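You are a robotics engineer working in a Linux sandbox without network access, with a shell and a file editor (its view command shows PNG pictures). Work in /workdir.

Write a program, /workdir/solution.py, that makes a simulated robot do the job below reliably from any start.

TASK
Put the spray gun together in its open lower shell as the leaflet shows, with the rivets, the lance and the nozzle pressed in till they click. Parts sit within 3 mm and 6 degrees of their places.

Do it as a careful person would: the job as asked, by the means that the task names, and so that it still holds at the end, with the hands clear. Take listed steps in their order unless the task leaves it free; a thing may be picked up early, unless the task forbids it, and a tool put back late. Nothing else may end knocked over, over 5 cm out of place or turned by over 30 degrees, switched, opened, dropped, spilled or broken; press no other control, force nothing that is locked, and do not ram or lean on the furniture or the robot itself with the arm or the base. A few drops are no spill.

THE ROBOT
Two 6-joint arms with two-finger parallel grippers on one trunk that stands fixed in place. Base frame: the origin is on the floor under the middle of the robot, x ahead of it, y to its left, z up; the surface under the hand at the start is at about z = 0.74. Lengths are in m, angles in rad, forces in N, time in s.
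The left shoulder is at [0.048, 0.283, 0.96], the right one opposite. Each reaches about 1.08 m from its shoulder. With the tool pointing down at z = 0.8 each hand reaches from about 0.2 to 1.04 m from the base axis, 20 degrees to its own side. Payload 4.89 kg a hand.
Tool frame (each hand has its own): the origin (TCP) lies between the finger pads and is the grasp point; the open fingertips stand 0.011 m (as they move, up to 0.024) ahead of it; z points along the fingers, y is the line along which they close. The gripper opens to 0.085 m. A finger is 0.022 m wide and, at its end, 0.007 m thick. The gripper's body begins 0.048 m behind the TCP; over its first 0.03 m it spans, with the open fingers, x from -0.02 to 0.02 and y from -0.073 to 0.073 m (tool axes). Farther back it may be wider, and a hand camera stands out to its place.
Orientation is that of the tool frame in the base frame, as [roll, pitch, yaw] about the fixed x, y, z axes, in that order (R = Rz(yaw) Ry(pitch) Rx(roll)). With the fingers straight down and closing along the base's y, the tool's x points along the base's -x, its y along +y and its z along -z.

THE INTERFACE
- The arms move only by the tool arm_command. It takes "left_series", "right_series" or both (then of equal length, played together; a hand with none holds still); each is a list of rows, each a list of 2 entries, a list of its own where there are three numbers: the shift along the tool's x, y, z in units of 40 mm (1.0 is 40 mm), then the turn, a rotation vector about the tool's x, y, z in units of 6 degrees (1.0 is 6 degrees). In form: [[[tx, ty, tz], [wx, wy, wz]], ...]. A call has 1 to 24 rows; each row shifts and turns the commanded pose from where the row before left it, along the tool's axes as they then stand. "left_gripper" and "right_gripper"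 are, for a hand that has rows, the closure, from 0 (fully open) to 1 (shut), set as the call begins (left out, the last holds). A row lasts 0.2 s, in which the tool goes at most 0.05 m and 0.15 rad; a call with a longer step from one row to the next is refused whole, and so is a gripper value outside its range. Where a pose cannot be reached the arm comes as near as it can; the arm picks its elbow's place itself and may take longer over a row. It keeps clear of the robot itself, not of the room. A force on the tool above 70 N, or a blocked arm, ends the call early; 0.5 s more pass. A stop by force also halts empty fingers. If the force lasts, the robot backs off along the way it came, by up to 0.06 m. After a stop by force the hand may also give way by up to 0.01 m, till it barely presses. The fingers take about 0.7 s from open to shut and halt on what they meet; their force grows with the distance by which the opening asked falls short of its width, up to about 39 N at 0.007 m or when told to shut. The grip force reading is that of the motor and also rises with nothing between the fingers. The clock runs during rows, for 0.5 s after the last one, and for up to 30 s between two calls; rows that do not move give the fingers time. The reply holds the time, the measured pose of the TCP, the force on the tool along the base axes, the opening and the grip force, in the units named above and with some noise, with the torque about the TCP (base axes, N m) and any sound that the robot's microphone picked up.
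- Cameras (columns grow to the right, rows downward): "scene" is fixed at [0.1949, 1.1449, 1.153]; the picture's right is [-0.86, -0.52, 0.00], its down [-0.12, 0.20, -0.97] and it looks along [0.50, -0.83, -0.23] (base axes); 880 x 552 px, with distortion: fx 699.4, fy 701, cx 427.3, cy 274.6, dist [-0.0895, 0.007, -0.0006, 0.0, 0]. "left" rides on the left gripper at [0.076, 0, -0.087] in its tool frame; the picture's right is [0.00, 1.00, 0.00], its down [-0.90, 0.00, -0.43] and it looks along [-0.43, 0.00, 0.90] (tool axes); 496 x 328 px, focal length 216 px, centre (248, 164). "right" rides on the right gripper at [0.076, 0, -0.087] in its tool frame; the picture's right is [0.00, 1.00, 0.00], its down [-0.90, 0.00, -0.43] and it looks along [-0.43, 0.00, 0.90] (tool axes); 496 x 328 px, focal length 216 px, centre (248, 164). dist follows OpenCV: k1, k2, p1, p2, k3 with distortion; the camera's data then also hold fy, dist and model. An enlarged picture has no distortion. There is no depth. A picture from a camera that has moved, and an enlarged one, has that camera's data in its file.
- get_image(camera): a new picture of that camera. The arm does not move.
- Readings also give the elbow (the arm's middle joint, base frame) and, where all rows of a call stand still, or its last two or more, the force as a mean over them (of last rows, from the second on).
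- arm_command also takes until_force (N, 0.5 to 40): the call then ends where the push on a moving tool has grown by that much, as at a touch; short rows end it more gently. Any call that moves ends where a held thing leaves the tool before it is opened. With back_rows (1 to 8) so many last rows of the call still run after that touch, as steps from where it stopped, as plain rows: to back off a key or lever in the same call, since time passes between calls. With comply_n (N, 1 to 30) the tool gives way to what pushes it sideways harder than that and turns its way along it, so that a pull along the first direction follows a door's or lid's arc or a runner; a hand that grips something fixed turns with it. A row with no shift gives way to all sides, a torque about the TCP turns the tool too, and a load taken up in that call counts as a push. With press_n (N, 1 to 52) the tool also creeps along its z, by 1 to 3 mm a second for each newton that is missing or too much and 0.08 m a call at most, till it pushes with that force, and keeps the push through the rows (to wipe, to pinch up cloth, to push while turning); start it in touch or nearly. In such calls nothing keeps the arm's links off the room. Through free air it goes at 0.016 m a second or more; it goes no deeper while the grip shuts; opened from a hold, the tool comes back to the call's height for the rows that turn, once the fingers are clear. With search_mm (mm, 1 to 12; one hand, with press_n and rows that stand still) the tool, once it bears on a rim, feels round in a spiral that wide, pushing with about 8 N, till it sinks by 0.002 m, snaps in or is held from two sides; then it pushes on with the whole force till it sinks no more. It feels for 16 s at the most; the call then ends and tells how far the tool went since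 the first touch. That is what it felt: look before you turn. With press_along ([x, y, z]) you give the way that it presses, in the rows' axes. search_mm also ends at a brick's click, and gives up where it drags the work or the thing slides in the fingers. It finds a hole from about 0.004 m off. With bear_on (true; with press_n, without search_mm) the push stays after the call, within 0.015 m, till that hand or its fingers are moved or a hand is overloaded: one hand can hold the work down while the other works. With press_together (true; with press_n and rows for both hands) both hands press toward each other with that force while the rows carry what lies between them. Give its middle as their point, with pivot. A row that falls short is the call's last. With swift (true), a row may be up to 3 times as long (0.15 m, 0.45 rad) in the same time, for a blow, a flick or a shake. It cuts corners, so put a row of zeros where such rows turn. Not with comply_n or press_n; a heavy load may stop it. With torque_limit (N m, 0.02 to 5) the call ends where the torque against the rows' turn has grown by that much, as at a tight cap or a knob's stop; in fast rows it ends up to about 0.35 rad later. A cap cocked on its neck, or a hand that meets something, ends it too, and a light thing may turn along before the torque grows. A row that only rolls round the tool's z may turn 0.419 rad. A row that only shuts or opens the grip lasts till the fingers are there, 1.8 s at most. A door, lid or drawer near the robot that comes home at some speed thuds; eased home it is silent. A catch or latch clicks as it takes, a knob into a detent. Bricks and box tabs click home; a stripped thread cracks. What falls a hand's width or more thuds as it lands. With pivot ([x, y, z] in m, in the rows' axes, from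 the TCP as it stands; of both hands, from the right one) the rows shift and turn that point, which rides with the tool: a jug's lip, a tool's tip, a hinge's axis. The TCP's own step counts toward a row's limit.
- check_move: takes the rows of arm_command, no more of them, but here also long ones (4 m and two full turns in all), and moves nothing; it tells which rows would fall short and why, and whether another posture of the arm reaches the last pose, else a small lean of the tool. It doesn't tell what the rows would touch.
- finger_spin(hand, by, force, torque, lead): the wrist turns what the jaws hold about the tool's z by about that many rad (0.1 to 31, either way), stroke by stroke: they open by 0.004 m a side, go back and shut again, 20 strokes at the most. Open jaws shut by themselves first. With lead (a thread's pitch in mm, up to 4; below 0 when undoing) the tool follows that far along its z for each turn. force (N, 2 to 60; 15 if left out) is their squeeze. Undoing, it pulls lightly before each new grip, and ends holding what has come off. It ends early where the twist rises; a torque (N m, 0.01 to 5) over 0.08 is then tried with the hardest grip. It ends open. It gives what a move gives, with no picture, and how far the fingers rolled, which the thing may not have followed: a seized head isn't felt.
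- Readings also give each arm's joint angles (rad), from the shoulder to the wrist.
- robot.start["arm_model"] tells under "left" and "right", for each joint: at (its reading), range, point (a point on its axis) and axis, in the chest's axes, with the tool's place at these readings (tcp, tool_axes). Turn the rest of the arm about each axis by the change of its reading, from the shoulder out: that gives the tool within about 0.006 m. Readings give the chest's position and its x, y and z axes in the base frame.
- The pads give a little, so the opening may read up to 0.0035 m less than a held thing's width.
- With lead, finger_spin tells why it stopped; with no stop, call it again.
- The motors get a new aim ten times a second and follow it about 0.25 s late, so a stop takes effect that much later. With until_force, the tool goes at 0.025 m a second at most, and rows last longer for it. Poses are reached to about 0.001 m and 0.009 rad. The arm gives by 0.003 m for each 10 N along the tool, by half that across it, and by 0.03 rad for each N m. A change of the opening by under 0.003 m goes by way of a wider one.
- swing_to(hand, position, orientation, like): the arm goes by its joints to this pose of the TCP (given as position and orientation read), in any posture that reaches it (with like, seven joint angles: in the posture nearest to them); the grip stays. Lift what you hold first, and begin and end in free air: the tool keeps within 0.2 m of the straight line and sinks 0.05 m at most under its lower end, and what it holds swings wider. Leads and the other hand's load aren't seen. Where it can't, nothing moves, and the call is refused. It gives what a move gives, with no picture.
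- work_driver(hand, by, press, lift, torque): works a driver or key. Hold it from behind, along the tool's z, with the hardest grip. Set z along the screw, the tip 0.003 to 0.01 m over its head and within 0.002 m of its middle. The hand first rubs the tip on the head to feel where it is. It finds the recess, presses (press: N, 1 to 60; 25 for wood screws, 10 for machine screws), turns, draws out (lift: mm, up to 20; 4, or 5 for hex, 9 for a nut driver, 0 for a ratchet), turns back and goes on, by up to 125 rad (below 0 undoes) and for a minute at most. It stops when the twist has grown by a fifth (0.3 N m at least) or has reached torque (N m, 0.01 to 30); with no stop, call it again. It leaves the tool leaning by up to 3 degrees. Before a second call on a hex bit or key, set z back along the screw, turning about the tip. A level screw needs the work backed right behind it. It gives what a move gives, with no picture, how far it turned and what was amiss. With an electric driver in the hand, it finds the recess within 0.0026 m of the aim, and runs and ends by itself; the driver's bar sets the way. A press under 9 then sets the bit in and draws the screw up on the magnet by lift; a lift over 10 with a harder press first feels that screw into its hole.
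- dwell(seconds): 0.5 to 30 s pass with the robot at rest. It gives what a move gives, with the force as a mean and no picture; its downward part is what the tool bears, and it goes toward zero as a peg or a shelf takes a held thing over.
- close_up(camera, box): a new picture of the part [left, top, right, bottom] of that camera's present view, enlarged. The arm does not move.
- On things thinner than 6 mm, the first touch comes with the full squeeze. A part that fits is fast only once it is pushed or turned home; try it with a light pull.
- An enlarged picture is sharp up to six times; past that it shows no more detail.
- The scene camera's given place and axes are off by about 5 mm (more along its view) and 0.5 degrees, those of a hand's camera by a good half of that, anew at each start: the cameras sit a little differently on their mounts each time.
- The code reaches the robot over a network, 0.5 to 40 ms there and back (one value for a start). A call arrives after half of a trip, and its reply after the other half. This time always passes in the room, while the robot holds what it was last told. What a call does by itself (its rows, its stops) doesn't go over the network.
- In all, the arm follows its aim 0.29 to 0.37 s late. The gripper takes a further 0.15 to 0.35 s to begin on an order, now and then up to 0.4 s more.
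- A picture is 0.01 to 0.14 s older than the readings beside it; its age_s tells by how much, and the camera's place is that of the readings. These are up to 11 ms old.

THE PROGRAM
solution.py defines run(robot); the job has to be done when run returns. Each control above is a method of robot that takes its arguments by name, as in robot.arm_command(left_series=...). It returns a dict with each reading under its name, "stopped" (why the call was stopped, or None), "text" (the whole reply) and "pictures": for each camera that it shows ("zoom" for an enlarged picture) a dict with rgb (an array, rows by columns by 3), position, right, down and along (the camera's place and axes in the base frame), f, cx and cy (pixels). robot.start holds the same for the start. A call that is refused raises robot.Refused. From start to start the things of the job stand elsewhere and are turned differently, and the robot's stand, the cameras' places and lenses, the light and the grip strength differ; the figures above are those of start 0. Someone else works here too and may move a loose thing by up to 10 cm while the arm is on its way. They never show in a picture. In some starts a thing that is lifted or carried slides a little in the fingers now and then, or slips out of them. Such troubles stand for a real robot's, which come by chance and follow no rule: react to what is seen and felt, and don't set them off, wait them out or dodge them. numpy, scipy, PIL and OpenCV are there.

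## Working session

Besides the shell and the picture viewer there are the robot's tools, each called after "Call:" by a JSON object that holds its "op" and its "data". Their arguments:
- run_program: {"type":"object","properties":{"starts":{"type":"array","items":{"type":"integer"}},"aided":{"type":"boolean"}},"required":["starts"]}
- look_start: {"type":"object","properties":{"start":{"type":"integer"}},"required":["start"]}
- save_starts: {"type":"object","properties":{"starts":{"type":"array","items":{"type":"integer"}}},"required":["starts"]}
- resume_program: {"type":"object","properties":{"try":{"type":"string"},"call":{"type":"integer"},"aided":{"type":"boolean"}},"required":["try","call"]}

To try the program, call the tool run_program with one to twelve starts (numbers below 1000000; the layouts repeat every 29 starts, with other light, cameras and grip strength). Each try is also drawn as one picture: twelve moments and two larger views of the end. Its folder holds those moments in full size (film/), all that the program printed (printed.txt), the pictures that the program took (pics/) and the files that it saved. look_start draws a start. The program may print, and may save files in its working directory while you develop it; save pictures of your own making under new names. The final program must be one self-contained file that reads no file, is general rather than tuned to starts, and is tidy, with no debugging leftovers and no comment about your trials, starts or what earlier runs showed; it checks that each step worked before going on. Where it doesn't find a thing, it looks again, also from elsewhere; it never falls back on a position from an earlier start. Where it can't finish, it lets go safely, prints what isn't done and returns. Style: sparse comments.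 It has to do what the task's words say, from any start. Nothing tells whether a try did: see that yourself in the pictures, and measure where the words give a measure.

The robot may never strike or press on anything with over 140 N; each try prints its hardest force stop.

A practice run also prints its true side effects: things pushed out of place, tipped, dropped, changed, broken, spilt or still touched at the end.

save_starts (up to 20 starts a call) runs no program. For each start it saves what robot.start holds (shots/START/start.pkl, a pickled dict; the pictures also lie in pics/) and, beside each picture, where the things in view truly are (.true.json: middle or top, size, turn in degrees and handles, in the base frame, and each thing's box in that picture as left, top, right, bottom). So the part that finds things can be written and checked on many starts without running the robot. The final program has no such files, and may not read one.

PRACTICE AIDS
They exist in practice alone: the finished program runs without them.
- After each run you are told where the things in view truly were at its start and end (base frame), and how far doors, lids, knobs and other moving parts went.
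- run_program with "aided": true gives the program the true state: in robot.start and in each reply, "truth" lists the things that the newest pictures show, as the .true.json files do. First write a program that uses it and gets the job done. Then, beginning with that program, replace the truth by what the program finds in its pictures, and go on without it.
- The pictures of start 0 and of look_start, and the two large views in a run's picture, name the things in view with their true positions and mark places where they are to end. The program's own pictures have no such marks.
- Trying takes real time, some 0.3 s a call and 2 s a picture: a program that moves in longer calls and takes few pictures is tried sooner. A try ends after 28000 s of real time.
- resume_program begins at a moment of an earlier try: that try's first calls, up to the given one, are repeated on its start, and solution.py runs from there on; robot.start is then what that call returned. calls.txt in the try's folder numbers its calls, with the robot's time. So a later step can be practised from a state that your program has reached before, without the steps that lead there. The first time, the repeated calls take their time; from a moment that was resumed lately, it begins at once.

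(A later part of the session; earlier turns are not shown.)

```bash
cd /workdir && ls && wc -l dev/*.py && cat dev/p6_cell.py
```

```text
__pycache__
dev
dev_bak1
lg.sh
lo.sh
mk.sh
pics
rs.py
runs
sh.py
shots
solution.py
start0
tab.py
    59 dev/ba.py
    60 dev/ba2.py
    65 dev/base0.py
    13 dev/e1.py
    89 dev/e10.py
    39 dev/e11.py
    49 dev/e12.py
     5 dev/e13.py
    11 dev/e2.py
    42 dev/e3.py
    29 dev/e4.py
    21 dev/e5.py
    15 dev/e6.py
    94 dev/e7.py
    20 dev/e8.py
     4 dev/e9.py
     5 dev/e_res.py
    54 dev/lib.py
    95 dev/p0_head.py
    92 dev/p1_shape.py
   124 dev/p2_parts.py
   231 dev/p3_fit.py
   172 dev/p4_find.py
   174 dev/p5_arm.py
   494 dev/p6_cell.py
   534 dev/p6_job.py
   309 dev/p6_old.py
   227 dev/p7_job.py
    68 dev/refine.py
    69 dev/tools.py
   136 dev/x_dev.py
    41 dev/x_drop.py
  3440 total

# ---------------------------------------------------------------- the work cell

def spread(x, y, z, roll, pitch, yaw):
    return np.maximum([x * MM, y * MM, z * MM, roll * DEG, pitch * DEG, yaw * DEG], 1e-5)


FIXED = spread(0, 0, 0, 0, 0, 0)
FLAT = spread(10, 10, 0, 0, 0, 10)
FALLEN = spread(10, 10, 10, 5, 5, 10)
NUDGED = spread(2, 2, 0, 0, 0, 1)
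SEATED = spread(3, 3, 0.1, 0.3, 0.3, 6)
IN_HAND = spread(1.5, 0.3, 1.5, 0.5, 3, 0.5)
NARROW = (4, 2, 1, 0.6, 0.6)
WIDE = (10, 5, 2.5, 1.2, 0.7)
WIDEST = (20, 12) + WIDE
EASE = 0.4
FRONT, BACK = 0.585, 0.955
DITHER = np.array([(0, 0), (0, 0), (0.7, 0.7), (-0.7, -0.7), (0.8, -0.8), (-0.8, 0.8), (0, 1.8), (0, -1.8)])


class Hold:
    """A tool pose in a part's frame (mm, degrees). The fingers close on a width; their tips lie beyond the point
    by tip, and to the camera's side of it by aside."""

    def __init__(self, point, yaw, width, tip, pitch=0, aside=0, roll=0):
        self.width = width * MM
        self.T = (at_mm(*point) @ rx(roll * DEG) @ rz(yaw * DEG) @ ry(-pitch * DEG) @ DOWN @ at_mm(aside, 0, tip)
                  @ shift(z=-finger_reach(self.width)))


def leaning(point, yaw, width, pitches):
    """Holds whose lowest fingertip corner is level with the point."""
    return [Hold(point, yaw, width, -11 * abs(np.tan(pitch * DEG)), pitch) for pitch in pitches]


def both_ways(point, yaw, width):
    return [hold for side in (0, 180) for hold in leaning(point, yaw + side, width, (0, 15, -15, 30, -30))]


def all_round(point, yaw, width, tip):
    """Holds from all round one line of closing, with the pads' middle or one of their corners on the point."""
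    return [Hold(point, yaw + side, width, depth, pitch, aside) for aside, depth in ((0, tip), (7, 3.2), (-7, 3.2))
            for side in (0, 180) for pitch in range(-180, 180, 10)]


def ball(x, y, z, radius):
    return (np.array([x, y, z]) + radius * np.r_[np.eye(3), -np.eye(3)]) * MM


class Part(Body):
    """holds: those by which its arm can fit it; spare: more that will do to shift it; turns: the ways it can lie;
    spots: what to enlarge; sure: the share of edges that proves it; seat: its pose in the gun, once it is in;
    failed: the holds that missed or lost it."""

    def __init__(self, name, shape, arm=None, holds=(), spare=(), turns=(np.eye(4),), spots=None, sure=0.5):
        super().__init__(shape, None)
        self.name, self.arm, self.holds, self.spare, self.sure = name, arm, list(holds), list(spare), sure
        self.lies = [lying(shape, turned) for turned in turns]
        self.spots = [shape.corners] if spots is None else [ball(*spot) for spot in spots]
        self.seat = self.taken_from = None
        self.doubtful, self.failed = False, []


class Joint:
    """How a part goes into its seat in a host. clear: how far out it is lined up; near: how close counts as in;
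    key: its leading point (all mm); behind: the part whose model the host stands in for."""

    def __init__(self, host, seat, clear, spots=None, host_spots=None, key=(0, 0, 0), near=2.5, way=(0, 0, -1),
                 behind=None):
        self.host, self.seat, self.spots, self.host_spots = host, seat, spots, host_spots
        self.clear, self.near, self.key = clear * MM, near * MM, np.array(key) * MM
        self.way, self.behind = np.array(way), behind


def viewpoint(arm, point, distance, yaw=0, lean=0, side=0):
    """A tool pose, leaning no more than it must, that has the point in the clear part of the picture."""
    for extra in range(0, 45, 5):
        T = rz(yaw * DEG) @ ry(-(lean + extra) * DEG) @ DOWN
        T[:3, 3] = point - apply(T @ arm.lens.mount, distance * unit((0, -0.3, 1)) - (side, 0, 0))
        if arm.kinematics.ease(T) > EASE:
            break
    return T


def steep(tool):
    return tool[2, 2] < -np.cos(58 * DEG)


def effort(A, B):
    distance, angle = gap(A, B)
    return distance + 0.06 * angle


class Cell:
    """What is known of the table, and the ways to look at and handle the things on it."""

    def __init__(self, robot):
        self.robot, self.latest = robot, robot.start
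        self.table, self.snaps = 0.74, 0
        left = self.left = Arm(self, 'left', (0.56, 0.36, 0.98))
        right = self.right = Arm(self, 'right', (0.58, -0.36, 0.98))
        quarters = [(-55, 60, 16, 55), (45, 55, 16, 50), (75, -45, 16, 50), (-20, -50, 16, 45)]
        self.gun = Part('lower shell', lower_shell(), left, leaning((71.5, -24, 5), 102.4, 45.5, (0, 10, 18, 25, 32)),
                        spots=quarters)
        self.top = Part('top shell', top_shell(), right, leaning((63.6, 12, 3), 102.4, 45.5, (0, 10, 18, 25)),
                        both_ways((63.6, 12, 3), 102.4, 45.5), spots=quarters)
        self.pipe = Part('valve pipe', pipe(), left, leaning((19, 0, 1), 0, 23, (25, 30, 35)),
                         [Hold((3, 0, 1), yaw, 23, 0) for yaw in (0, 180)] + both_ways((-58, 0, -7), 0, 10.2),
                         spots=[(10, -5, 0, 30), (-155, 0, 0, 28), (56, -164, 0, 28)], sure=0.35)
        self.lock = Part('trigger lock', lock(), left,
                         leaning((-20, 0, 11), 180, 8.9, (0, -10, -20)) + leaning((-20, 0, 11), 0, 8.9, (0, 10, 20)),
                         both_ways((-15.3, 0, 6), 90, 44) + all_round((-15.3, 0, 11), 90, 44, 3) +
                         [Hold((-16, 0, 9.6), yaw, 19.2, 3, roll=roll) for yaw in (0, 180) for roll in (90, -90)],
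                         [np.eye(4)] + [ry(-4 * DEG) @ rx(roll * DEG) for roll in (90, -90)])
        self.trigger = Part('trigger', trigger(), left, leaning((4.8, -45, 11), 100.9, 10.6, (0, 10, 18, 25)),
                            both_ways((4.8, -45, 11), 100.9, 10.6) + both_ways((10.3, -74, 11), 97.4, 10.6),
                            spots=[(2, -20, 12, 30), (8, -80, 12, 30)])
        self.lance = Part('lance', lance(), right, [Hold((28, 0, 0), 180, 26.4, 7)], both_ways((0, 0, -7), 0, 26.4),
                          spots=[(-62, 0, 0, 36), (62, 0, 0, 36)], sure=0.4)
        self.nozzle = Part('nozzle', nozzle(), right, [Hold((-12.8, 0, 0), 180, 21.9, 6)],
                           all_round((-7, 0, 0), 0, 21.9, 6) + all_round((0, 0, 0), 90, 32.2, 6),
                           (np.eye(4), ry(-np.pi / 2)), sure=0.4)
        by_head = [Hold((-3, 0, 0), 180, 12.6, 4, lean - 90) for lean in (0, 8, 15, 22)]
        by_head += [Hold((-2.5, 0, 0), 180, 12.6, 3.2, lean - 90, 7) for lean in (32, 37, 42)]
        spare = all_round((-2.5, 0, 0), 0, 12.6, 4) + all_round((10, 0, 1), 90, 31.9, 2)
        self.rivets = [Part(f'rivet {i + 1}', rivet(), right, by_head, spare, (ry(8.3 * DEG), TIP_DOWN, ry(-np.pi / 2)),
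                            sure=0.35) for i in range(5)]
        self.rack = Part('rivet rack', rack(True), right, spots=[(-70, 0, 20, 60), (70, 0, 20, 60)], sure=0.4)
        self.parts = [self.top, self.pipe, self.lock, self.trigger, self.lance, self.nozzle, *self.rivets, self.rack,
                      self.gun]

    def others(self, *but):
        for part in self.parts:
            if part.seat is not None:
                part.T = self.gun.T @ part.seat
        return [part for part in self.parts if part.T is not None and part not in but]

    def partner(self, arm):
        return self.right if arm is self.left else self.left

    def make_way(self, arm):
        """Parks the other arm, unless it holds something."""
        other = self.partner(arm)
        if not other.load and gap(other.aim, other.park)[0] > 0.03:
            other.travel(other.park)

    def can_stand(self, arm, tool):
        """Whether the arm reaches this pose, well clear of the leaflet and of the other hand."""
        return (tool[0, 3] < BACK + 0.5 * (tool[2, 3] - self.table) and arm.kinematics.ease(tool) > 0.15
                and norm((tool - self.partner(arm).tool)[:2, 3]) > 0.19)

    # -------- seeing

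    def close_ups(self, arm, part, spots=None):
        """Enlarged pictures of those of the part's spots that the camera can see."""
        views = []
        for spot in part.spots if spots is None else spots:
            points = apply(part.T, spot)
            seen = apply(inv(arm.tool @ arm.lens.mount), points)
            if ((abs(seen[:, :2]) * FOCAL < seen[:, 2:] * [WIDTH / 2, HEIGHT / 2]).all(1)).any():
                views.append(arm.picture(points))
        return views

    def best_fit(self, views, part, trials, needed):
        """Fits the part from each (pose, freedom, reach) and takes the best pose, if that is good enough."""
        others = [other for other in self.others(part) if part is not self.gun or other.seat is None]
        fits = []
        for T, freedom, reach in trials:
            body = Body(part.shape, T)
            fits.append((fit(views, [(body, freedom)], others, reach)[0] - 0.05 * (freedom is FALLEN), body.T))
        score, T = max(fits, key=lambda entry: entry[0], default=(0, None))
        note('fit', part.name, [round(float(f[0]), 2) for f in fits], T is not None and fmt(T), T is not None and part.T is not None and tw(inv(part.T) @ T))
        if score > needed:
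            part.T = T
        return score > needed

    def measure(self, arm, part, freedom=FLAT):
        """Refits the part from where the arm stands."""
        trials = [(part.T, freedom, reach) for reach in (NARROW, WIDE)]
        part.doubtful = not self.best_fit(self.close_ups(arm, part), part, trials, part.sure)
        if part.doubtful:
            raise Mishap(f'the {part.name} is not where it was')

    def guesses(self, arm, part):
        """Likely poses on the table from a whole picture, in groups that lie close together."""
        view, others, groups = arm.picture(), [other for other in self.others(part) if not other.doubtful], []
        found = [entry for lie in part.lies for entry in by_colour(view, part.shape, lie, self.table, others)]
        note('guesses', part.name, [(round(s, 2), fmt(T)) for s, T in found])
        for likeness, T in sorted(found, key=lambda entry: -entry[0]):
            if likeness > 0.3 and apply(T, part.shape.middle)[0] < BACK + 0.08:
                if not groups or norm(apply(T, part.shape.middle) - apply(groups[-1][0], part.shape.middle)) > 0.02:
                    groups.append([])
                groups[-1].append(T)
        return groups

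    def look_down(self, arm, place):
        station = shift(*place, self.table + 0.32) @ DOWN
        self.make_way(arm)
        if effort(arm.aim, station) > 0.01:
            arm.travel(station, opening=0.085)

    def find(self, arm, part, place, sure=None):
        """Finds a part that lies flat on the table, from over this place or else from elsewhere."""
        self.look_down(arm, place)
        for group in self.guesses(arm, part):
            middle = apply(group[0], part.shape.middle)
            view = arm.picture(middle + 1.1 * (apply(group[0], part.shape.corners) - middle))
            if self.best_fit([view], part, [(T, FLAT, WIDE) for T in group], sure or part.sure):
                return
        self.search(arm, part)

    def inspect(self, arm, part, poses):
        """Looks at a place from two sides and fits the part there: as posed, on the table and on top of things."""
        middle, radius = apply(poses[0], part.shape.middle), norm(np.ptp(part.shape.corners, axis=0)) / 2
        views, trials = [], []
        stations = [viewpoint(arm, middle, 0.17 + 0.7 * radius, side=side) for side in (-0.06, 0.06)]
        if not all(self.can_stand(arm, station) for station in stations):
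            return False
        for station in stations:
            arm.travel(station, opening=0.085)
            views.append(arm.picture(middle + ball(0, 0, 0, 20 + radius / MM)))
        ground = Relief(self.others(part), self.table)
        if part in (self.lock, self.trigger):
            trials += [(T, FALLEN, NARROW) for T in by_silhouette(views, part.shape, self.others(part))]
        for T in poses:
            dots = apply(T, part.shape.dots)
            lifts = [0] if part in (self.gun, self.rack) else [0, self.table - dots[:, 2].min(), ground.overlap(dots)]
            for lift in [lift for i, lift in enumerate(lifts) if all(abs(lift - other) > 0.002 for other in lifts[:i])]:
                trials += [(above(T, lift), FLAT, reach) for reach in (NARROW, WIDEST)]
                trials += [(above(T, lift), FALLEN, reach) for reach in (WIDE, WIDEST) if len(lifts) > 1]
        return self.best_fit(views, part, trials, part.sure + 0.1)

    def rivet_guesses(self, arm, rivet, point):
        view, others = arm.picture(point + ball(0, 0, 0, 55)), self.others(rivet)
        ground, found = Relief(others, self.table), Part(rivet.name, rivet.shape)
        trials = [(T, FLAT, NARROW) for lie in rivet.lies for _, T in by_outline(view, rivet.shape, lie, ground, point, others)]
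        return [[found.T]] if self.best_fit([view], found, trials, 0.45) else []

    def search(self, arm, part):
        """Finds a part again: where it last was, where it was taken from, or else further and further from there."""
        self.make_way(arm)
        last = arm.tool[:3, 3] if part.T is None else part.middle
        haunts = [T for T in (part.T, part.taken_from) if T is not None and norm((apply(T, part.shape.middle) - last)[:2]) < 0.04]
        found = bool(haunts) and self.inspect(arm, part, haunts)
        small = part in self.rivets
        step, distance = ((0.075, 0.11), 0.22) if small else ((0.14, 0.2), 0.36)
        points = [np.array([x, y, self.table]) for x in last[0] + step[0] * np.arange(-5, 6) if 0.56 < x < 1.02
                  for y in last[1] + step[1] * np.arange(-4, 5) if -0.55 < y < 0.6]
        for point in sorted(points, key=lambda point: norm(point - last)):
            station = viewpoint(arm, point, distance)
            if not found and self.can_stand(arm, station):
                arm.travel(station, opening=0.085)
                groups = self.rivet_guesses(arm, part, point) if small else self.guesses(arm, part)
                found = any(self.inspect(arm, part, group) for group in groups[:2])
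        if not found:
            raise Trouble(f'the {part.name} was not found')
        part.doubtful = False

    def calibrate(self, arm, shell, stations, height):
        """Finds how the camera sits on the hand from several views of a shell."""
        halves = [np.c_[box(-115, 115, y, y + 100), [16] * 4] * MM for y in (-95, -5)]
        arm.lens.mount, groups = CAMERA.copy(), []
        for yaw, lean in stations:
            arm.travel(viewpoint(arm, shell.middle, 0.26, yaw, lean))
            groups.append([arm.picture(apply(shell.T, half)) for half in halves])
        others = self.others(shell)
        fit(sum(groups, []), [(shell, spread(10, 10, height, 0, 0, 5))], others, WIDE + (0.6,), [arm.lens])
        scores = [fit(group, [(shell, FIXED)], others, (0.7,))[0] for group in groups]
        note('calibrate', arm.name, np.round(scores, 2), fmt(shell.T), tw(inv(CAMERA) @ arm.lens.mount))
        if min(scores) < 0.55:
            arm.lens.mount = CAMERA.copy()
            raise Mishap(f'the views of the {shell.name} do not agree')

    def sight(self, arm, joint):
        """Measures the held part and its host in the same pictures."""
        part, host, old = arm.load, joint.host, joint.host.T
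        views = self.close_ups(arm, part, joint.spots) + self.close_ups(arm, host, joint.host_spots)
        others = self.others(part, host, joint.behind)
        for reach, slack in ((NARROW, 1), (WIDE, 4)):
            held, host.T = Body(part.shape, arm.held, arm.lens), old
            scores = fit(views, [(held, IN_HAND * [slack, 1, slack, 1, slack, 1]), (host, NUDGED * slack)], others, reach)
            note('sight', part.name, np.round(scores, 2), 'in hand', tw(held.T @ inv(arm.held)), 'host', tw(inv(old) @ host.T))
            if min(scores) > 0.45:
                break
        if scores[0] > 0.3:
            arm.held = inv(arm.tool) @ views[0].tool @ held.T
            part.T = arm.tool @ arm.held
        if scores[1] < 0.45:
            host.T, self.gun.doubtful = old, True
            raise Mishap(f'the {host.name} is not where it was')
        if scores[0] <= 0.3:
            raise Mishap(f'the {part.name} is not seen in the hand')

    def lies_in(self, part, seat):
        miss = norm(part.middle - apply(self.gun.T @ seat, part.shape.middle))
        return miss < 3 * MM and gap(self.gun.T @ seat, part.T)[1] < (30 if part in self.rivets else 4) * DEG

    def check_seat(self, arm, part, seat):
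        """Makes sure that the part lies in this seat in the gun."""
        part.seat, part.T = None, self.gun.T @ seat
        views = self.close_ups(arm, part) + [arm.picture(apply(self.gun.T, self.gun.shape.corners))]
        scores = fit(views, [(part, SEATED), (self.gun, NUDGED)], self.others(part, self.gun), NARROW)
        note('seated', part.name, np.round(scores, 2), tw(inv(self.gun.T @ seat) @ part.T))
        part.doubtful = scores[0] < part.sure or not self.lies_in(part, seat)
        if part.doubtful:
            self.gun.doubtful = scores[1] < 0.3
            raise Mishap(f'the {part.name} is not in its seat')
        part.seat = inv(self.gun.T) @ part.T

    # -------- handling

    def room(self, tool, opening, dots):
        """How near the hand comes to these points, the table, or the leaflet and chart that lean behind it."""
        boxes = hand_boxes(opening)
        p = apply(inv(tool), np.reshape(dots, (-1, 3)))[:, None]
        near = norm(np.maximum(np.maximum(boxes[..., 0] - p, p - boxes[..., 1]), 0), axis=2).min(initial=1)
        x, _, z = apply(above(tool, -self.table), [boxes[:, (0, 1, 2), k] for k in np.ndindex(2, 2, 2)]).T
        back = max(BACK + 0.02, tool[0, 3] + 0.04)
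        return min(near, z.min() + 0.001, (back + 0.58 * z - x).min())

    def flaw(self, arm, hold, T, dots=()):
        """0 if the arm has ample reach and room for this hold on a part at this pose; over 1 if too little."""
        tool = T @ hold.T
        if not steep(tool):
            return 99
        cramped = max(0.002 - self.room(tool, hold.width + 0.008, dots), 0) / 0.0015
        if cramped > 3:
            return cramped
        ease = min(arm.kinematics.ease(tool @ shift(z=-back)) for back in (0, 0.06))
        return cramped + max(EASE - ease, 0) / 0.2

    def clutter(self, *but):
        return np.concatenate([part.dots for part in self.others(*but)])

    def choose(self, part, goal):
        """The first of the part's holds that suits both here and at the goal, or else the least bad."""
        dots = self.clutter(part)
        flaws = [self.flaw(part.arm, hold, part.T, dots) + self.flaw(part.arm, hold, goal) for hold in part.holds]
        note('choose', part.name, np.round(flaws, 2))
        if min(flaws) > 3:
            part.doubtful = True
            raise Mishap(f'the {part.name} cannot be gripped as it lies')
        return part.holds[np.argmin([flaw + 0.3 * part.failed.count(hold) for flaw, hold in zip(flaws, part.holds)])]

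    def take(self, arm, part, hold):
        """Grips the part where it lies."""
        self.make_way(arm)
        part.seat = None
        arm.travel(part.T @ hold.T @ shift(z=-0.085), opening=0.085)
        self.measure(arm, part)
        target, dots = part.T @ hold.T, self.clutter(part)
        for opening in hold.width + np.array([0.016, 0.012, 0.008]):
            if self.room(target, opening, dots) > 0.0018:
                break
        part.doubtful, part.taken_from = True, part.T
        part.failed.append(hold)
        arm.move(target @ shift(z=-0.03), step=0.02, opening=opening, rest=3)
        arm.settle(target @ shift(z=-0.03), 1.2 * MM, tries=2)
        if arm.move(arm.aim @ shift(z=0.03), step=0.005, until_force=5, rest=3):
            arm.move(above(arm.aim, 0.001), rest=2)
        elif gap(arm.tool, target)[0] > 0.002:
            arm.settle(target, 1.6 * MM, tries=4)
        if gap(arm.tool, target)[0] < 0.003:
            arm.grip(0)
            if abs(arm.opening - hold.width) < 0.003:
                off = to_twist(inv(arm.tool) @ target)
                note('off', tw(from_twist(off)))
                arm.load, arm.held, arm.span = part, from_twist(off * [1, 0, 1, 0, 1, 0]) @ inv(hold.T), arm.opening
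                return
            arm.grip(opening)
        arm.move(target @ shift(z=-0.06))
        raise Mishap(f'the {part.name} was not gripped')

    def carry(self, arm, goal):
        """Takes the held part to this pose, low over whatever lies on the way."""
        part = arm.load
        relief = Relief(self.others(part), self.table + 0.012, 0.01)
        points = np.r_[apply(arm.held, part.shape.dots), finger_shape(arm.span).dots]
        margin = np.outer(0.007 + 0.11 * norm(points, axis=1), UP)
        stops = waypoints([arm.aim, *arm.kinematics.route(arm.aim, goal @ inv(arm.held))], 0.015)
        lifts = maximum_filter1d([max(relief.overlap(apply(T, points) - margin), 0) for T in stops], 3)
        note('carry', part.name, np.round(lifts * 1000).astype(int).tolist())
        if lifts[0] > 0.003 and arm.move(above(stops[0], lifts[0]), step=0.005, until_force=15):
            raise Mishap(f'the {part.name} is caught')
        arm.reach(*map(above, stops[1:], lifts[1:]), stops[-1], step=0.02)

    def release(self, arm):
        if arm.load:
            arm.load.failed.clear()
        arm.grip(arm.opening + 0.008)
        arm.move(arm.aim @ shift(z=-0.025), step=0.008)
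        arm.move(arm.aim @ shift(z=-0.05), step=0.02, opening=0.085, rest=4)

    def set_down(self, arm, place):
        ground = Relief(self.others(arm.load), self.table)
        height = max(ground.overlap(apply(place, arm.load.shape.dots)), 0) + 0.007
        self.carry(arm, above(place, height))
        arm.move(above(arm.aim, -height - 0.004), step=0.003, until_force=3)
        self.release(arm)

    def free_places(self, part, lie, avoid):
        """Where the part could lie so on its own arm's side of the table, the nearest first."""
        ground, side = Relief([*self.others(part), *avoid], self.table, 0.025), 1 if part.arm is self.left else -1
        places = [shift(x, side * y, self.table) @ rz(yaw) @ lie for x in np.arange(0.6, 0.92, 0.02)
                  for y in np.arange(0.04, 0.36, 0.03) for yaw in np.arange(-180, 180, 15) * DEG]
        for place in sorted(places, key=lambda place: effort(part.T, place)):
            x, y, _ = (points := apply(place, part.shape.dots)).T
            if FRONT < x.min() and x.max() < BACK and y.min() > -0.39 and ground.height(points).max() < self.table + MM:
                yield place

    def put_aside(self, part, avoid=()):
        """Lays the part where its own arm can take it to fit it, or else, as it lies, where there is more room."""
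        dots, arms = self.clutter(part), (part.arm, self.partner(part.arm))
        ways = [(self.flaw(arm, hold, part.T, dots) + 0.3 * k + (1 + (part.T @ hold.T)[2, 2]), arm, hold)
                for k, arm in enumerate(arms) for hold in part.spare + part.holds]
        ways = sorted((way for way in ways if way[0] < 1.6), key=lambda way: way[0] + part.failed.count(way[2]))
        as_it_lies = max(part.lies, key=lambda lie: lie[2, :3] @ part.T[2, :3])
        for lie, next_holds in ((part.lies[0], part.holds), (as_it_lies, part.spare)):
            usable = [(arm, hold) for _, arm, hold in ways if steep(lie @ hold.T)]
            for place in islice(self.free_places(part, lie, avoid), 1500 if usable else 0):
                if any(self.flaw(part.arm, hold, place, dots) == 0 for hold in next_holds):
                    for arm, hold in usable:
                        if self.flaw(arm, hold, place, dots) < 0.5:
                            note('aside', part.name, arm.name, fmt(place), fmt(part.T @ hold.T), fmt(place @ hold.T))
                            self.take(arm, part, hold)
                            self.set_down(arm, place)
                            part.T = place
                            return self.measure(arm, part)
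        note('no place aside', part.name, len(ways))

    def make_ready(self, part):
        """If the part can't be taken as it lies, shifts the loose neighbours that hinder, or else the part itself."""
        def hindered(dots):
            return min(self.flaw(part.arm, hold, part.T, dots) for hold in part.holds) > 1

        if hindered(self.clutter(part)) and not hindered(()):
            for other in self.others(part, self.gun, self.rack, self.nozzle, *self.rivets):
                if other.seat is None and hindered(other.dots):
                    self.put_aside(other)
        for _ in range(2):
            if hindered(self.clutter(part)):
                self.put_aside(part)

    def insert(self, arm, joint):
        """Brings the held part in line with its seat and leads it in."""
        host = joint.host
        outside = shift(*-joint.way * joint.clear) @ joint.seat
        self.carry(arm, host.T @ outside)
        for across in DITHER:
            for _ in range(3):
                self.sight(arm, joint)
                hover = host.T @ at_mm(*np.insert(across, abs(joint.way).argmax(), 0)) @ outside
                miss, twist = gap(arm.load.T, hover)
                if miss < 3 * MM and twist < 2 * DEG:
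                    break
                self.carry(arm, hover)
            arm.settle(hover @ inv(arm.held), 0.5 * MM, apply(arm.held, joint.key))
            stroke = host.T[:3, :3] @ joint.way * (joint.clear + 0.002)
            arm.move(shift(*stroke) @ arm.aim, step=0.003, until_force=6, rest=2)
            rest = (host.T @ joint.seat - arm.load.T)[:3, 3] @ unit(stroke)
            note('in', arm.load.name, round(rest * 1000, 1), tw(inv(host.T @ joint.seat) @ arm.load.T))
            if rest < joint.near:
                return
            arm.move(hover @ inv(arm.held), step=0.005, rest=3)
        raise Mishap(f'the {arm.load.name} does not go in')

    def let_go(self):
        """Puts back what the hands hold, and lifts them clear."""
        for arm in (self.right, self.left):
            if arm.load is self.gun:
                self.release(arm)
            elif arm.load:
                self.set_down(arm, arm.load.taken_from)
            elif arm.aim[2, 3] < self.table + 0.1:
                arm.move(above(arm.aim, 0.04), step=0.01)

    def persist(self, action):
        """Runs a step; after a mishap it empties the hands, finds what is in doubt and begins the step anew."""
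        for attempt in range(8):
            try:
                if attempt:
                    self.let_go()
                    for part in self.parts:
                        if part.doubtful:
                            self.search(self.arm_near(part), part)
                return action()
            except Mishap as mishap:
                print(f'{mishap}; trying again')
                note('MISHAP', mishap)
        raise Trouble('too much went wrong')

    def arm_near(self, part):
        return part.arm if abs(part.middle[1]) < 0.12 else self.left if part.middle[1] > 0 else self.right
```

```bash
cd /workdir && cat dev/p7_job.py && cat dev/x_dev.py dev/x_drop.py dev/e9.py dev/e13.py && cat mk.sh lo.sh rs.py
```

```text
# ---------------------------------------------------------------- the job

LEFT_SIDE, MIDDLE, RIGHT_SIDE = (0.74, 0.27), (0.76, 0.05), (0.78, -0.21)
GUN_PLACE = (0.745, 0.05)


class Job(Cell):
    def __init__(self, robot):
        super().__init__(robot)
        gun = self.gun
        self.joints = {
            self.pipe: Joint(gun, at_mm(*PIPE_SEAT), 22, [ball(5, -10, 0, 35), ball(56, -164, 0, 25)],
                             [ball(40, 55, 16, 45), ball(80, -55, 16, 45)]),
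            self.lock: Joint(gun, at_mm(*LOCK_PIN, 5.5), 27, None, [ball(75, -60, 16, 45)]),
            self.trigger: Joint(gun, at_mm(*TRIGGER_PIN, 5.5), 27, None, [ball(0, 50, 16, 50), ball(10, -60, 16, 55)]),
            self.top: Joint(gun, at_mm(0, 0, SHELL_HEIGHT), 17, None, [])}

    def survey_right(self):
        arm = self.right
        self.look_down(arm, RIGHT_SIDE)
        balance(arm.picture())
        self.find(arm, self.top, RIGHT_SIDE, 0.35)
        self.calibrate(arm, self.top, [(70, 12), (15, 30), (-45, 15), (0, 0)], 3)
        self.table = self.top.T[2, 3]
        self.find(arm, self.rack, RIGHT_SIDE)
        arm.travel(viewpoint(arm, self.rack.middle, 0.24))
        self.measure(arm, self.rack)
        self.rack.shape = rack(False)
        self.nozzle.T = self.rack.T @ RACK_NOZZLE
        for part, place in zip(self.rivets, RACK_RIVETS):
            part.T = pose((self.rack.T @ place)[:3, 3]) @ TIP_DOWN

    def survey_left(self):
        arm = self.left
        self.look_down(arm, MIDDLE)
        balance(arm.picture())
        self.find(arm, self.gun, MIDDLE, 0.35)
        self.calibrate(arm, self.gun, [(20, 15), (-30, 32), (-20, 0), (-85, 15)], 0.2)
        self.gun.T[2, 3] = self.table
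        self.find(arm, self.lance, MIDDLE)
        for part in (self.pipe, self.trigger, self.lock):
            self.find(arm, part, LEFT_SIDE)

    # -------- sliding the gun

    def sweep(self, start, goal):
        """The bodies that the gun and its pipe cover on the way."""
        poses = [between(start, goal, share) for share in np.linspace(0.2, 1, 5 + int(8 * gap(start, goal)[1]))]
        return ([Body(self.gun.shape, T) for T in poses] +
                [Body(self.pipe.shape, T @ at_mm(*PIPE_SEAT)) for T in (poses[-1:] if self.pipe.seat is None else poses)])

    def in_the_way(self, bodies):
        ground = Relief(bodies, self.table, 0.008)
        return [part for part in self.others(self.gun) if part.seat is None and ground.overlap(part.dots) > 0.004]

    def clear_away(self, bodies):
        circle = self.sweep(*(shift(*GUN_PLACE, self.table) @ rz(yaw * DEG) for yaw in (-95, 90)))
        for part in self.in_the_way(bodies):
            if part.holds:
                self.put_aside(part, bodies + circle)

    def slide_gun(self, goal):
        arm, gun = self.left, self.gun
        self.clear_away(self.sweep(gun.T, goal))
        self.take(arm, gun, self.choose(gun, goal))
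        start = arm.tool @ arm.held
        arm.reach(*(between(start, goal, k / 20) @ inv(arm.held) for k in range(1, 21)), step=0.008)
        gun.T = goal
        self.release(arm)
        self.measure(arm, gun)

    def bring_gun_near(self):
        """Slides the shell no further than it takes for the arms to reach the seats in it."""
        def within_reach(T, limit):
            return all(any(self.flaw(part.arm, hold, T @ joint.seat) <= limit for hold in part.holds)
                       for part, joint in self.joints.items() if part.seat is None)

        def cost(T):
            way = self.sweep(start, T)
            far = max(body.dots[:, 0].max() for body in way) > max(self.gun.dots[:, 0].max(), BACK) + 0.003
            return effort(start, T) + far + sum(0.2 if part.holds else 1 for part in self.in_the_way(way))

        start = self.gun.T
        if not within_reach(start, 0.4):
            goals = [shift(x, y, self.table) @ rz(yaw * DEG) for x in np.arange(0.72, 0.9, 0.015)
                     for y in np.arange(-0.01, 0.12, 0.02) for yaw in range(-100, -40, 10)]
            goals = filter(lambda T: within_reach(T, 0), sorted(goals, key=lambda T: effort(start, T)))
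            self.slide_gun(min(islice(goals, 40), key=cost))

    def turn_gun(self):
        """Brings the gun near and turns its muzzle to the right, where the rest of the parts are."""
        near, turned = (shift(*GUN_PLACE, self.table) @ rz(yaw * DEG) for yaw in (-95, 90))
        if heading(self.gun.T) < 0:
            self.slide_gun(near)
        if effort(self.gun.T, turned) > 0.025:
            self.slide_gun(turned)

    # -------- the steps

    def lay_in(self, part, joint):
        arm = part.arm
        if not self.lies_in(part, joint.seat):
            self.make_ready(part)
            self.take(arm, part, self.choose(part, self.gun.T @ joint.seat))
            self.insert(arm, joint)
            self.release(arm)
            self.check_seat(arm, part, joint.seat)
        part.seat = inv(self.gun.T) @ part.T

    def fit_inside(self, part):
        self.bring_gun_near()
        self.lay_in(part, self.joints[part])

    def fit_top(self):
        arm, gun, top = self.right, self.gun, self.top
        self.bring_gun_near()
        self.make_way(arm)
        arm.travel(gun.T @ self.choose(top, gun.T).T @ shift(z=-0.1), opening=0.085)
        if top.taken_from is None:
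            self.measure(arm, gun)
        self.lay_in(top, self.joints[top])
        self.parts.remove(top)
        gun.name, gun.shape = 'gun', top_shell(2 * SHELL_HEIGHT)

    def fit_rivet(self, rivet, hole):
        arm = self.right
        self.turn_gun()
        seat = at_mm(*hole, 2 * SHELL_HEIGHT) @ rz(-heading(self.gun.T)) @ TIP_DOWN
        self.lay_in(rivet, Joint(self.gun, above(seat, 0.002), 28, [ball(10, 0, 0, 18)],
                                 [ball(*hole, 32, 12), ball(*hole, 32, 70)], key=(26, 0, 0), near=12))
        home = pose(apply(self.gun.T @ seat, (-5.9 * MM, 0, 0))) @ DOWN @ shift(z=-finger_reach(0))
        self.snaps = 0
        arm.travel(above(home, 0.035), opening=0)
        arm.reach(above(home, 0.012), step=0.008)
        for force in (12, 25):
            arm.move(above(home, -0.004 - force * 0.0005), step=0.002, until_force=force)
            proud = arm.tool[2, 3] - home[2, 3]
            note('pressed', round(proud * 1000, 1), self.snaps)
            if self.snaps:
                break
        arm.move(above(home, 0.02), step=0.005)
        arm.reach(above(home, 0.06), opening=0.085)
        if abs(proud) > (1.5 if self.snaps else 0.7) * MM:
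            rivet.seat, rivet.doubtful, self.gun.doubtful = None, True, True
            raise Mishap(f'{rivet.name} did not click')
        rivet.seat = seat

    def plug_in(self, part, behind, mouth, shoulder):
        """While the left hand holds the gun, pushes a part into the coupler whose mouth is at this x of the part
        behind it, and tries it with a pull."""
        arm, gun, seat = self.right, self.gun, behind.seat @ at_mm(mouth - shoulder, 0)
        if self.lies_in(part, seat):
            part.seat = inv(gun.T) @ part.T
            return
        if not self.left.load:
            if part is self.lance:
                self.turn_gun()
            if part.middle[1] > gun.middle[1] - 0.17:
                self.put_aside(part, [Body(Shape().prism([box(-400, 400, -170, 400)], 0, 30, TABLE).done(), pose(gun.T[:3, 3]))])
            self.make_ready(part)
            self.take(self.left, gun, Hold((-27, 63, 8), 180, 51.5, -3, 15))
        socket = Part('coupler', coupler(0).done(), spots=[(12, 0, 0, 18)])
        socket.T, tip = gun.T @ behind.seat @ at_mm(mouth, 0), shoulder + PLUG_LENGTH
        joint = Joint(socket, at_mm(-shoulder, 0), PLUG_LENGTH + 5, [ball(tip - 12, 0, 0, 18), ball(max(tip - 65, -5), 0, 0, 25)],
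                      key=(tip, 0, 0), near=5, way=(1, 0, 0), behind=behind)
        self.take(arm, part, part.holds[0])
        self.snaps = 0
        self.insert(arm, joint)
        home, inward = socket.T @ joint.seat @ inv(arm.held), socket.T[:3, 0]
        for depth in (0.005, 0.009, 0.014, 0.02):
            if not self.snaps:
                arm.move(shift(*inward * depth) @ home, step=0.002, until_force=20, rest=1)
        arm.move(home, step=0.003, rest=2)
        fast = arm.move(shift(*inward * -0.025) @ home, step=0.002, until_force=4 if self.snaps else 10)
        note('pulled', fast is not None, self.snaps, tw(inv(socket.T @ joint.seat) @ part.T))
        if not fast:
            raise Mishap(f'the {part.name} did not click')
        self.release(arm)
        self.measure(arm, part, NUDGED)
        part.seat = inv(gun.T) @ part.T
        note('seat', fmt(part.seat))

    def straighten_trigger(self):
        """The trigger swings as the gun is handled: pinches it back to the middle of its play."""
        arm, gun, seat = self.left, self.gun, self.joints[self.trigger].seat
        grasp = seat @ Hold((10.3, -74, 9), -82.6, 10.6, 0).T
        self.let_go()
        self.make_way(arm)
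        for _ in range(4):
            arm.travel(gun.T @ grasp @ shift(z=-0.085), opening=0.085)
            self.measure(arm, gun)
            self.measure(arm, self.trigger, SEATED)
            note('trigger', fmt(inv(gun.T) @ self.trigger.T))
            self.trigger.seat = inv(gun.T) @ self.trigger.T
            if abs(heading(self.trigger.seat)) < 0.8 * DEG:
                return
            target = gun.T @ grasp
            arm.move(target @ shift(z=-0.03), step=0.02, opening=0.032, rest=3)
            if not arm.move(target, step=0.005, until_force=5, rest=3):
                arm.settle(target)
                arm.grip(0.009)
            self.release(arm)
            self.trigger.seat = seat

    def steps(self):
        return [('finding the top shell and the rack', self.survey_right),
                ('finding the other parts', self.survey_left),
                *((f'fitting the {part.name}', partial(self.fit_inside, part)) for part in (self.pipe, self.lock, self.trigger)),
                ('fitting the top shell', self.fit_top),
                *((f'pressing in {part.name}', partial(self.fit_rivet, part, hole)) for part, hole in zip(self.rivets, HOLES)),
                ('plugging in the lance', partial(self.plug_in, self.lance, self.pipe, PIPE_MOUTH, LANCE_SHOULDER)),
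                ('plugging in the nozzle', partial(self.plug_in, self.nozzle, self.lance, LANCE_MOUTH, NOZZLE_SHOULDER)),
                ('setting the trigger straight', self.straighten_trigger)]

    def withdraw(self):
        """Empties the hands, gently if it can, and parks the arms."""
        for _ in range(2):
            with suppress(Mishap, self.robot.Refused):
                self.let_go()
        for arm in (self.right, self.left):
            with suppress(Mishap, self.robot.Refused):
                if arm.load:
                    arm.move(above(arm.aim, -0.08), step=0.004, until_force=4)
                    self.release(arm)
                arm.travel(arm.park, opening=0.085)


# ---- development only
import pickle, time


class Spy:
    def __init__(s, robot):
        s.r = robot; s.start = robot.start; s.Refused = robot.Refused; s.n = 0; s.truth = {}
    def __getattr__(s, k):
        f = getattr(s.r, k)
        def g(**kw):
            r = f(**kw); s.n += 1
            for t in r.get('truth') or []:
                TRUTH.append((s.n, t['name'], t.get('centre'), t.get('yaw')))
            if k not in ('get_image', 'close_up'):
                h = 'left' if ('left_series' in kw or kw.get('hand') == 'left') else 'right'
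                opts = {a: (round(b, 2) if isinstance(b, float) else b) for a, b in kw.items() if not a.endswith('series') and a != 'press_along'}
                extra = ' '.join(l.split('the force on the tool changed by')[0][:160] + '|' for l in r['text'].split('\n') if not l.startswith(('right_', 'chest', 'left_', 't:', 'left joints', 'right joints')))
                if h + '_position' in r:
                    LOG.append('#%d t%.1f %s n%d %s p%s F%s M%s w%.1f g%.0f %s' % (s.n, r['t'], h[0], len(kw.get(h + '_series', [])), opts, np.round(np.array(r[h + '_position']) * 1000, 1).tolist(), r[h + '_ft_force'], r[h + '_moment'], r[h + '_grip_width'] * 1000, r[h + '_gripper_force'], extra or ''))
                TEXTS.append((s.n, r.get('text')))
            return r
        return g


LOG, TEXTS, VIEWS, TRUTH = [], [], [], []
_picture = Arm.picture


def spy_picture(self, points=None):
    v = _picture(self, points)
    VIEWS.append(dict(n=self.cell.robot.n, hand=self.name, rgb=v.rgb, f=v.f, cx=v.centre[0] + .5, cy=v.centre[1] + .5, tool=v.tool, opening=v.opening, mount=self.lens.mount.copy(), gains=self.lens.gains.copy()))
    v.n = self.cell.robot.n
    return v


Arm.picture = spy_picture


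def fmt(T):
    return '[%.2f %.2f %.2f yaw %.2f tilt %.2f %.2f]' % (*(T[:3, 3] * 1000), heading(T) / DEG, *(T[2, :2] / DEG))


def tw(T):
    return np.round(to_twist(T) * np.repeat([1000, 1 / DEG], 3), 2).tolist()


def note(*a):
    LOG.append('   ' + ' '.join(str(x) for x in a))


def dump(**more):
    open('log.txt', 'w').write('\n'.join(LOG) + '\n')
    pickle.dump(dict(views=VIEWS, texts=TEXTS, truth=TRUTH, **more), open('views.pkl', 'wb'))


STATES = {}


def checkpoint(c, name):
    st = dict(table=c.table, lens={a.name: (a.lens.mount, a.lens.gains) for a in (c.left, c.right)},
              parts={p.name: (p.T, p.seat) for p in c.parts}, n=c.robot.n, name=name,
              hands={a.name: (a.load.name if a.load else None, a.held, a.span) for a in (c.left, c.right)},
              doubt={p.name: (bool(p.doubtful), p.taken_from) for p in c.parts})
    STATES[name] = pickle.loads(pickle.dumps(st))
    note('CHECKPOINT', name, c.robot.n)


def restore(c, st):
    c.table = st['table']; c.robot.n = st['n']
    if 'top shell' not in st['parts']:
        c.parts.remove(c.top); c.gun.name, c.gun.shape = 'gun', top_shell(32)
    by = {p.name: p for p in c.parts}
    for a in (c.left, c.right):
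        a.lens.mount, a.lens.gains = st['lens'][a.name]
        n, a.held, a.span = st['hands'][a.name]; a.load = by.get(n)
    for p in c.parts:
        p.T, p.seat = st['parts'][p.name]
        p.doubtful, p.taken_from = st['doubt'][p.name]
    if c.nozzle.T is not None:
        c.rack.shape = rack(False)


import traceback
_note = note
CUR = []


def note(*a):
    _note(*a)
    if a[0] == 'MISHAP' and CUR:
        checkpoint(CUR[0], 'm%d' % CUR[0].robot.n)


def verdict(c):
    """True places against the gun's frame, from a last look."""
    seen = {}
    for arm, y in ((c.left, 0.1), (c.right, -0.15)):
        c.make_way(arm)
        arm.travel(shift(0.74, y, 1.06) @ DOWN, opening=0.085)
        for t in c.robot.get_image(camera=arm.name).get('truth') or []:
            if 'centre' in t and 'lead' not in t['name'] and 'plug' not in t['name']:
                seen[t['name'], tuple(np.round(t['centre'], 2)) if 'rivet' in t['name'] else 0] = t
        arm.travel(arm.park)
    note('AFTER', [(t['name'], t['centre'], t['yaw'], t['tilt']) for t in seen.values()])
    g = seen.get(('lower gun shell', 0))
    if g:
        G = shift(*g['centre'][:2], 0.74) @ rz(g['yaw'] * DEG)
        note('INGUN', ' | '.join('%s %s %d' % (t['name'].split()[-1], ','.join('%.0f' % v for v in apply(inv(G), t['centre']) * 1000), wrap((t['yaw'] - g['yaw']) * DEG) / DEG) for t in seen.values()))


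def dev_run(robot, state=None, first=0, last=99, recover=False):
    c = Job(Spy(robot)); CUR.append(c)
    if state:
        restore(c, state)
    try:
        for k, (name, step) in enumerate(c.steps()):
            if first <= k <= last:
                if recover and k == first:
                    def step(step=step, flag=[]):
                        if not flag:
                            flag.append(1); raise Mishap('resumed')
                        step()
                c.persist(step)
                checkpoint(c, 's%d' % k)
        print('done', c.latest['t'], c.robot.n)
    except Exception as e:
        print('trouble', k, name, repr(e)[:80])
        note('TROUBLE', name, traceback.format_exc() if not isinstance(e, (Trouble, Mishap)) else e)
    try:
        c.withdraw()
        verdict(c)
    except Exception as e:
        note('aftermath', repr(e))
    dump(states=STATES)


# ---- development only: lets go of each part once on its way
DROPS = {}
_reach = Arm.reach
_insert = Cell.insert
INSERTING = []


def drop_insert(self, arm, joint):
    INSERTING.append(1)
    try:
        return _insert(self, arm, joint)
    finally:
        INSERTING.clear()


def drop_reach(self, *path, **options):
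    part = self.load
    if part is not None and INSERTING and part.name in DROPS and len(path) > 2:
        share = DROPS.pop(part.name)
        k = max(1, int(round(share * len(path))))
        self.move(*path[:k], rest=2, **options)
        note('DROP', part.name, share, fmt(part.T))
        self.load = None
        self.command([STILL] * 3, self.opening + 0.006)
        self.move(above(self.aim, 0.002), rest=3)
        self.load = part
        self.command([STILL] * 5, 0)
    return _reach(self, *path, **options)


Arm.reach = drop_reach
Cell.insert = drop_insert


def plan_drops(robot, names, salt=0):
    rng = np.random.default_rng(int(abs(sum(robot.start['left_joint angles'])) * 1000) + salt)
    for name in names:
        DROPS[name] = round(float(min(1, rng.uniform(0.05, 1.25))), 2)
    note('DROPS', DROPS)


def run(robot):
    dev_run(robot)


def run(robot):
    plan_drops(robot, ['valve pipe', 'trigger lock', 'trigger', 'top shell', 'rivet 1', 'rivet 3', 'rivet 5', 'lance', 'nozzle'])
    dev_run(robot)
#!/bin/bash
cd /workdir/dev; cat p0_head.py p1_shape.py p2_parts.py p3_fit.py p4_find.py p5_arm.py p6_cell.py p7_job.py "$@" > ../solution.py; python3 -m py_compile ../solution.py
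#!/bin/bash
# lo.sh RUN PATTERN [after] : compact log from the first line that matches
f=$(ls -d /workdir/runs/$1*/ | head -1)log.txt
grep -A${3:-30} -m1 -- "$2" $f | grep -v "CHECKPOINT" | python3 -c "
import sys,re
for l in sys.stdin:
    l=re.sub(r' M\[[^]]*\]','',l.rstrip())
    l=re.sub(r'(fit [a-z0-9 ]+) \[([^]]{40,})\]',lambda m:m[1]+' max %.2f of %d'%(max(eval('['+m[2]+']')),m[2].count(',')+1),l)
    l=re.sub(r'carry ([a-z0-9 ]+) \[(.*)\]',lambda m:'carry '+m[1]+' lift %d'%max(eval('['+m[2]+']')),l)
    l=l.replace('; the commanded pose is now the measured one','').replace('_gripper','').replace('until_force','uf')
    if '${N:-0}'=='0' or not l.startswith('#') or 'stopped' in l: print(l[:${W:-190}])
"
#!/usr/bin/env python3
# rs.py RUN CHECKPOINT first [last] : writes dev/e_res.py that resumes from a checkpoint
import sys, pickle, glob, os
run, name, *steps = sys.argv[1:]
d = pickle.load(open(glob.glob(f'/workdir/runs/{run}*/views.pkl')[0], 'rb'))
st = d['states'][name]
import numpy as np
def plain(x):
    if isinstance(x, np.ndarray): return 'np.array(%r, %r)' % (x.tolist(), str(x.dtype))
    if isinstance(x, dict): return '{' + ', '.join('%r: %s' % (k, plain(v)) for k, v in x.items()) + '}'
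    if isinstance(x, (tuple, list)): return '[' + ', '.join(plain(v) for v in x) + ']'
    if isinstance(x, np.generic): return repr(x.item())
    return repr(x)
open('/workdir/dev/e_res.py', 'w').write(f'''

def run(robot):
    DROPS.update({os.environ.get("DROPS", "{}")})
    dev_run(robot, {plain(st)}, {", ".join((steps + ["99"])[:2])}, {name.startswith("m")})
''')
import os; os.system('/workdir/mk.sh x_dev.py x_drop.py e_res.py')
print('resume', glob.glob(f'/workdir/runs/{run}*')[0].split('/')[-1], st['n'])
```

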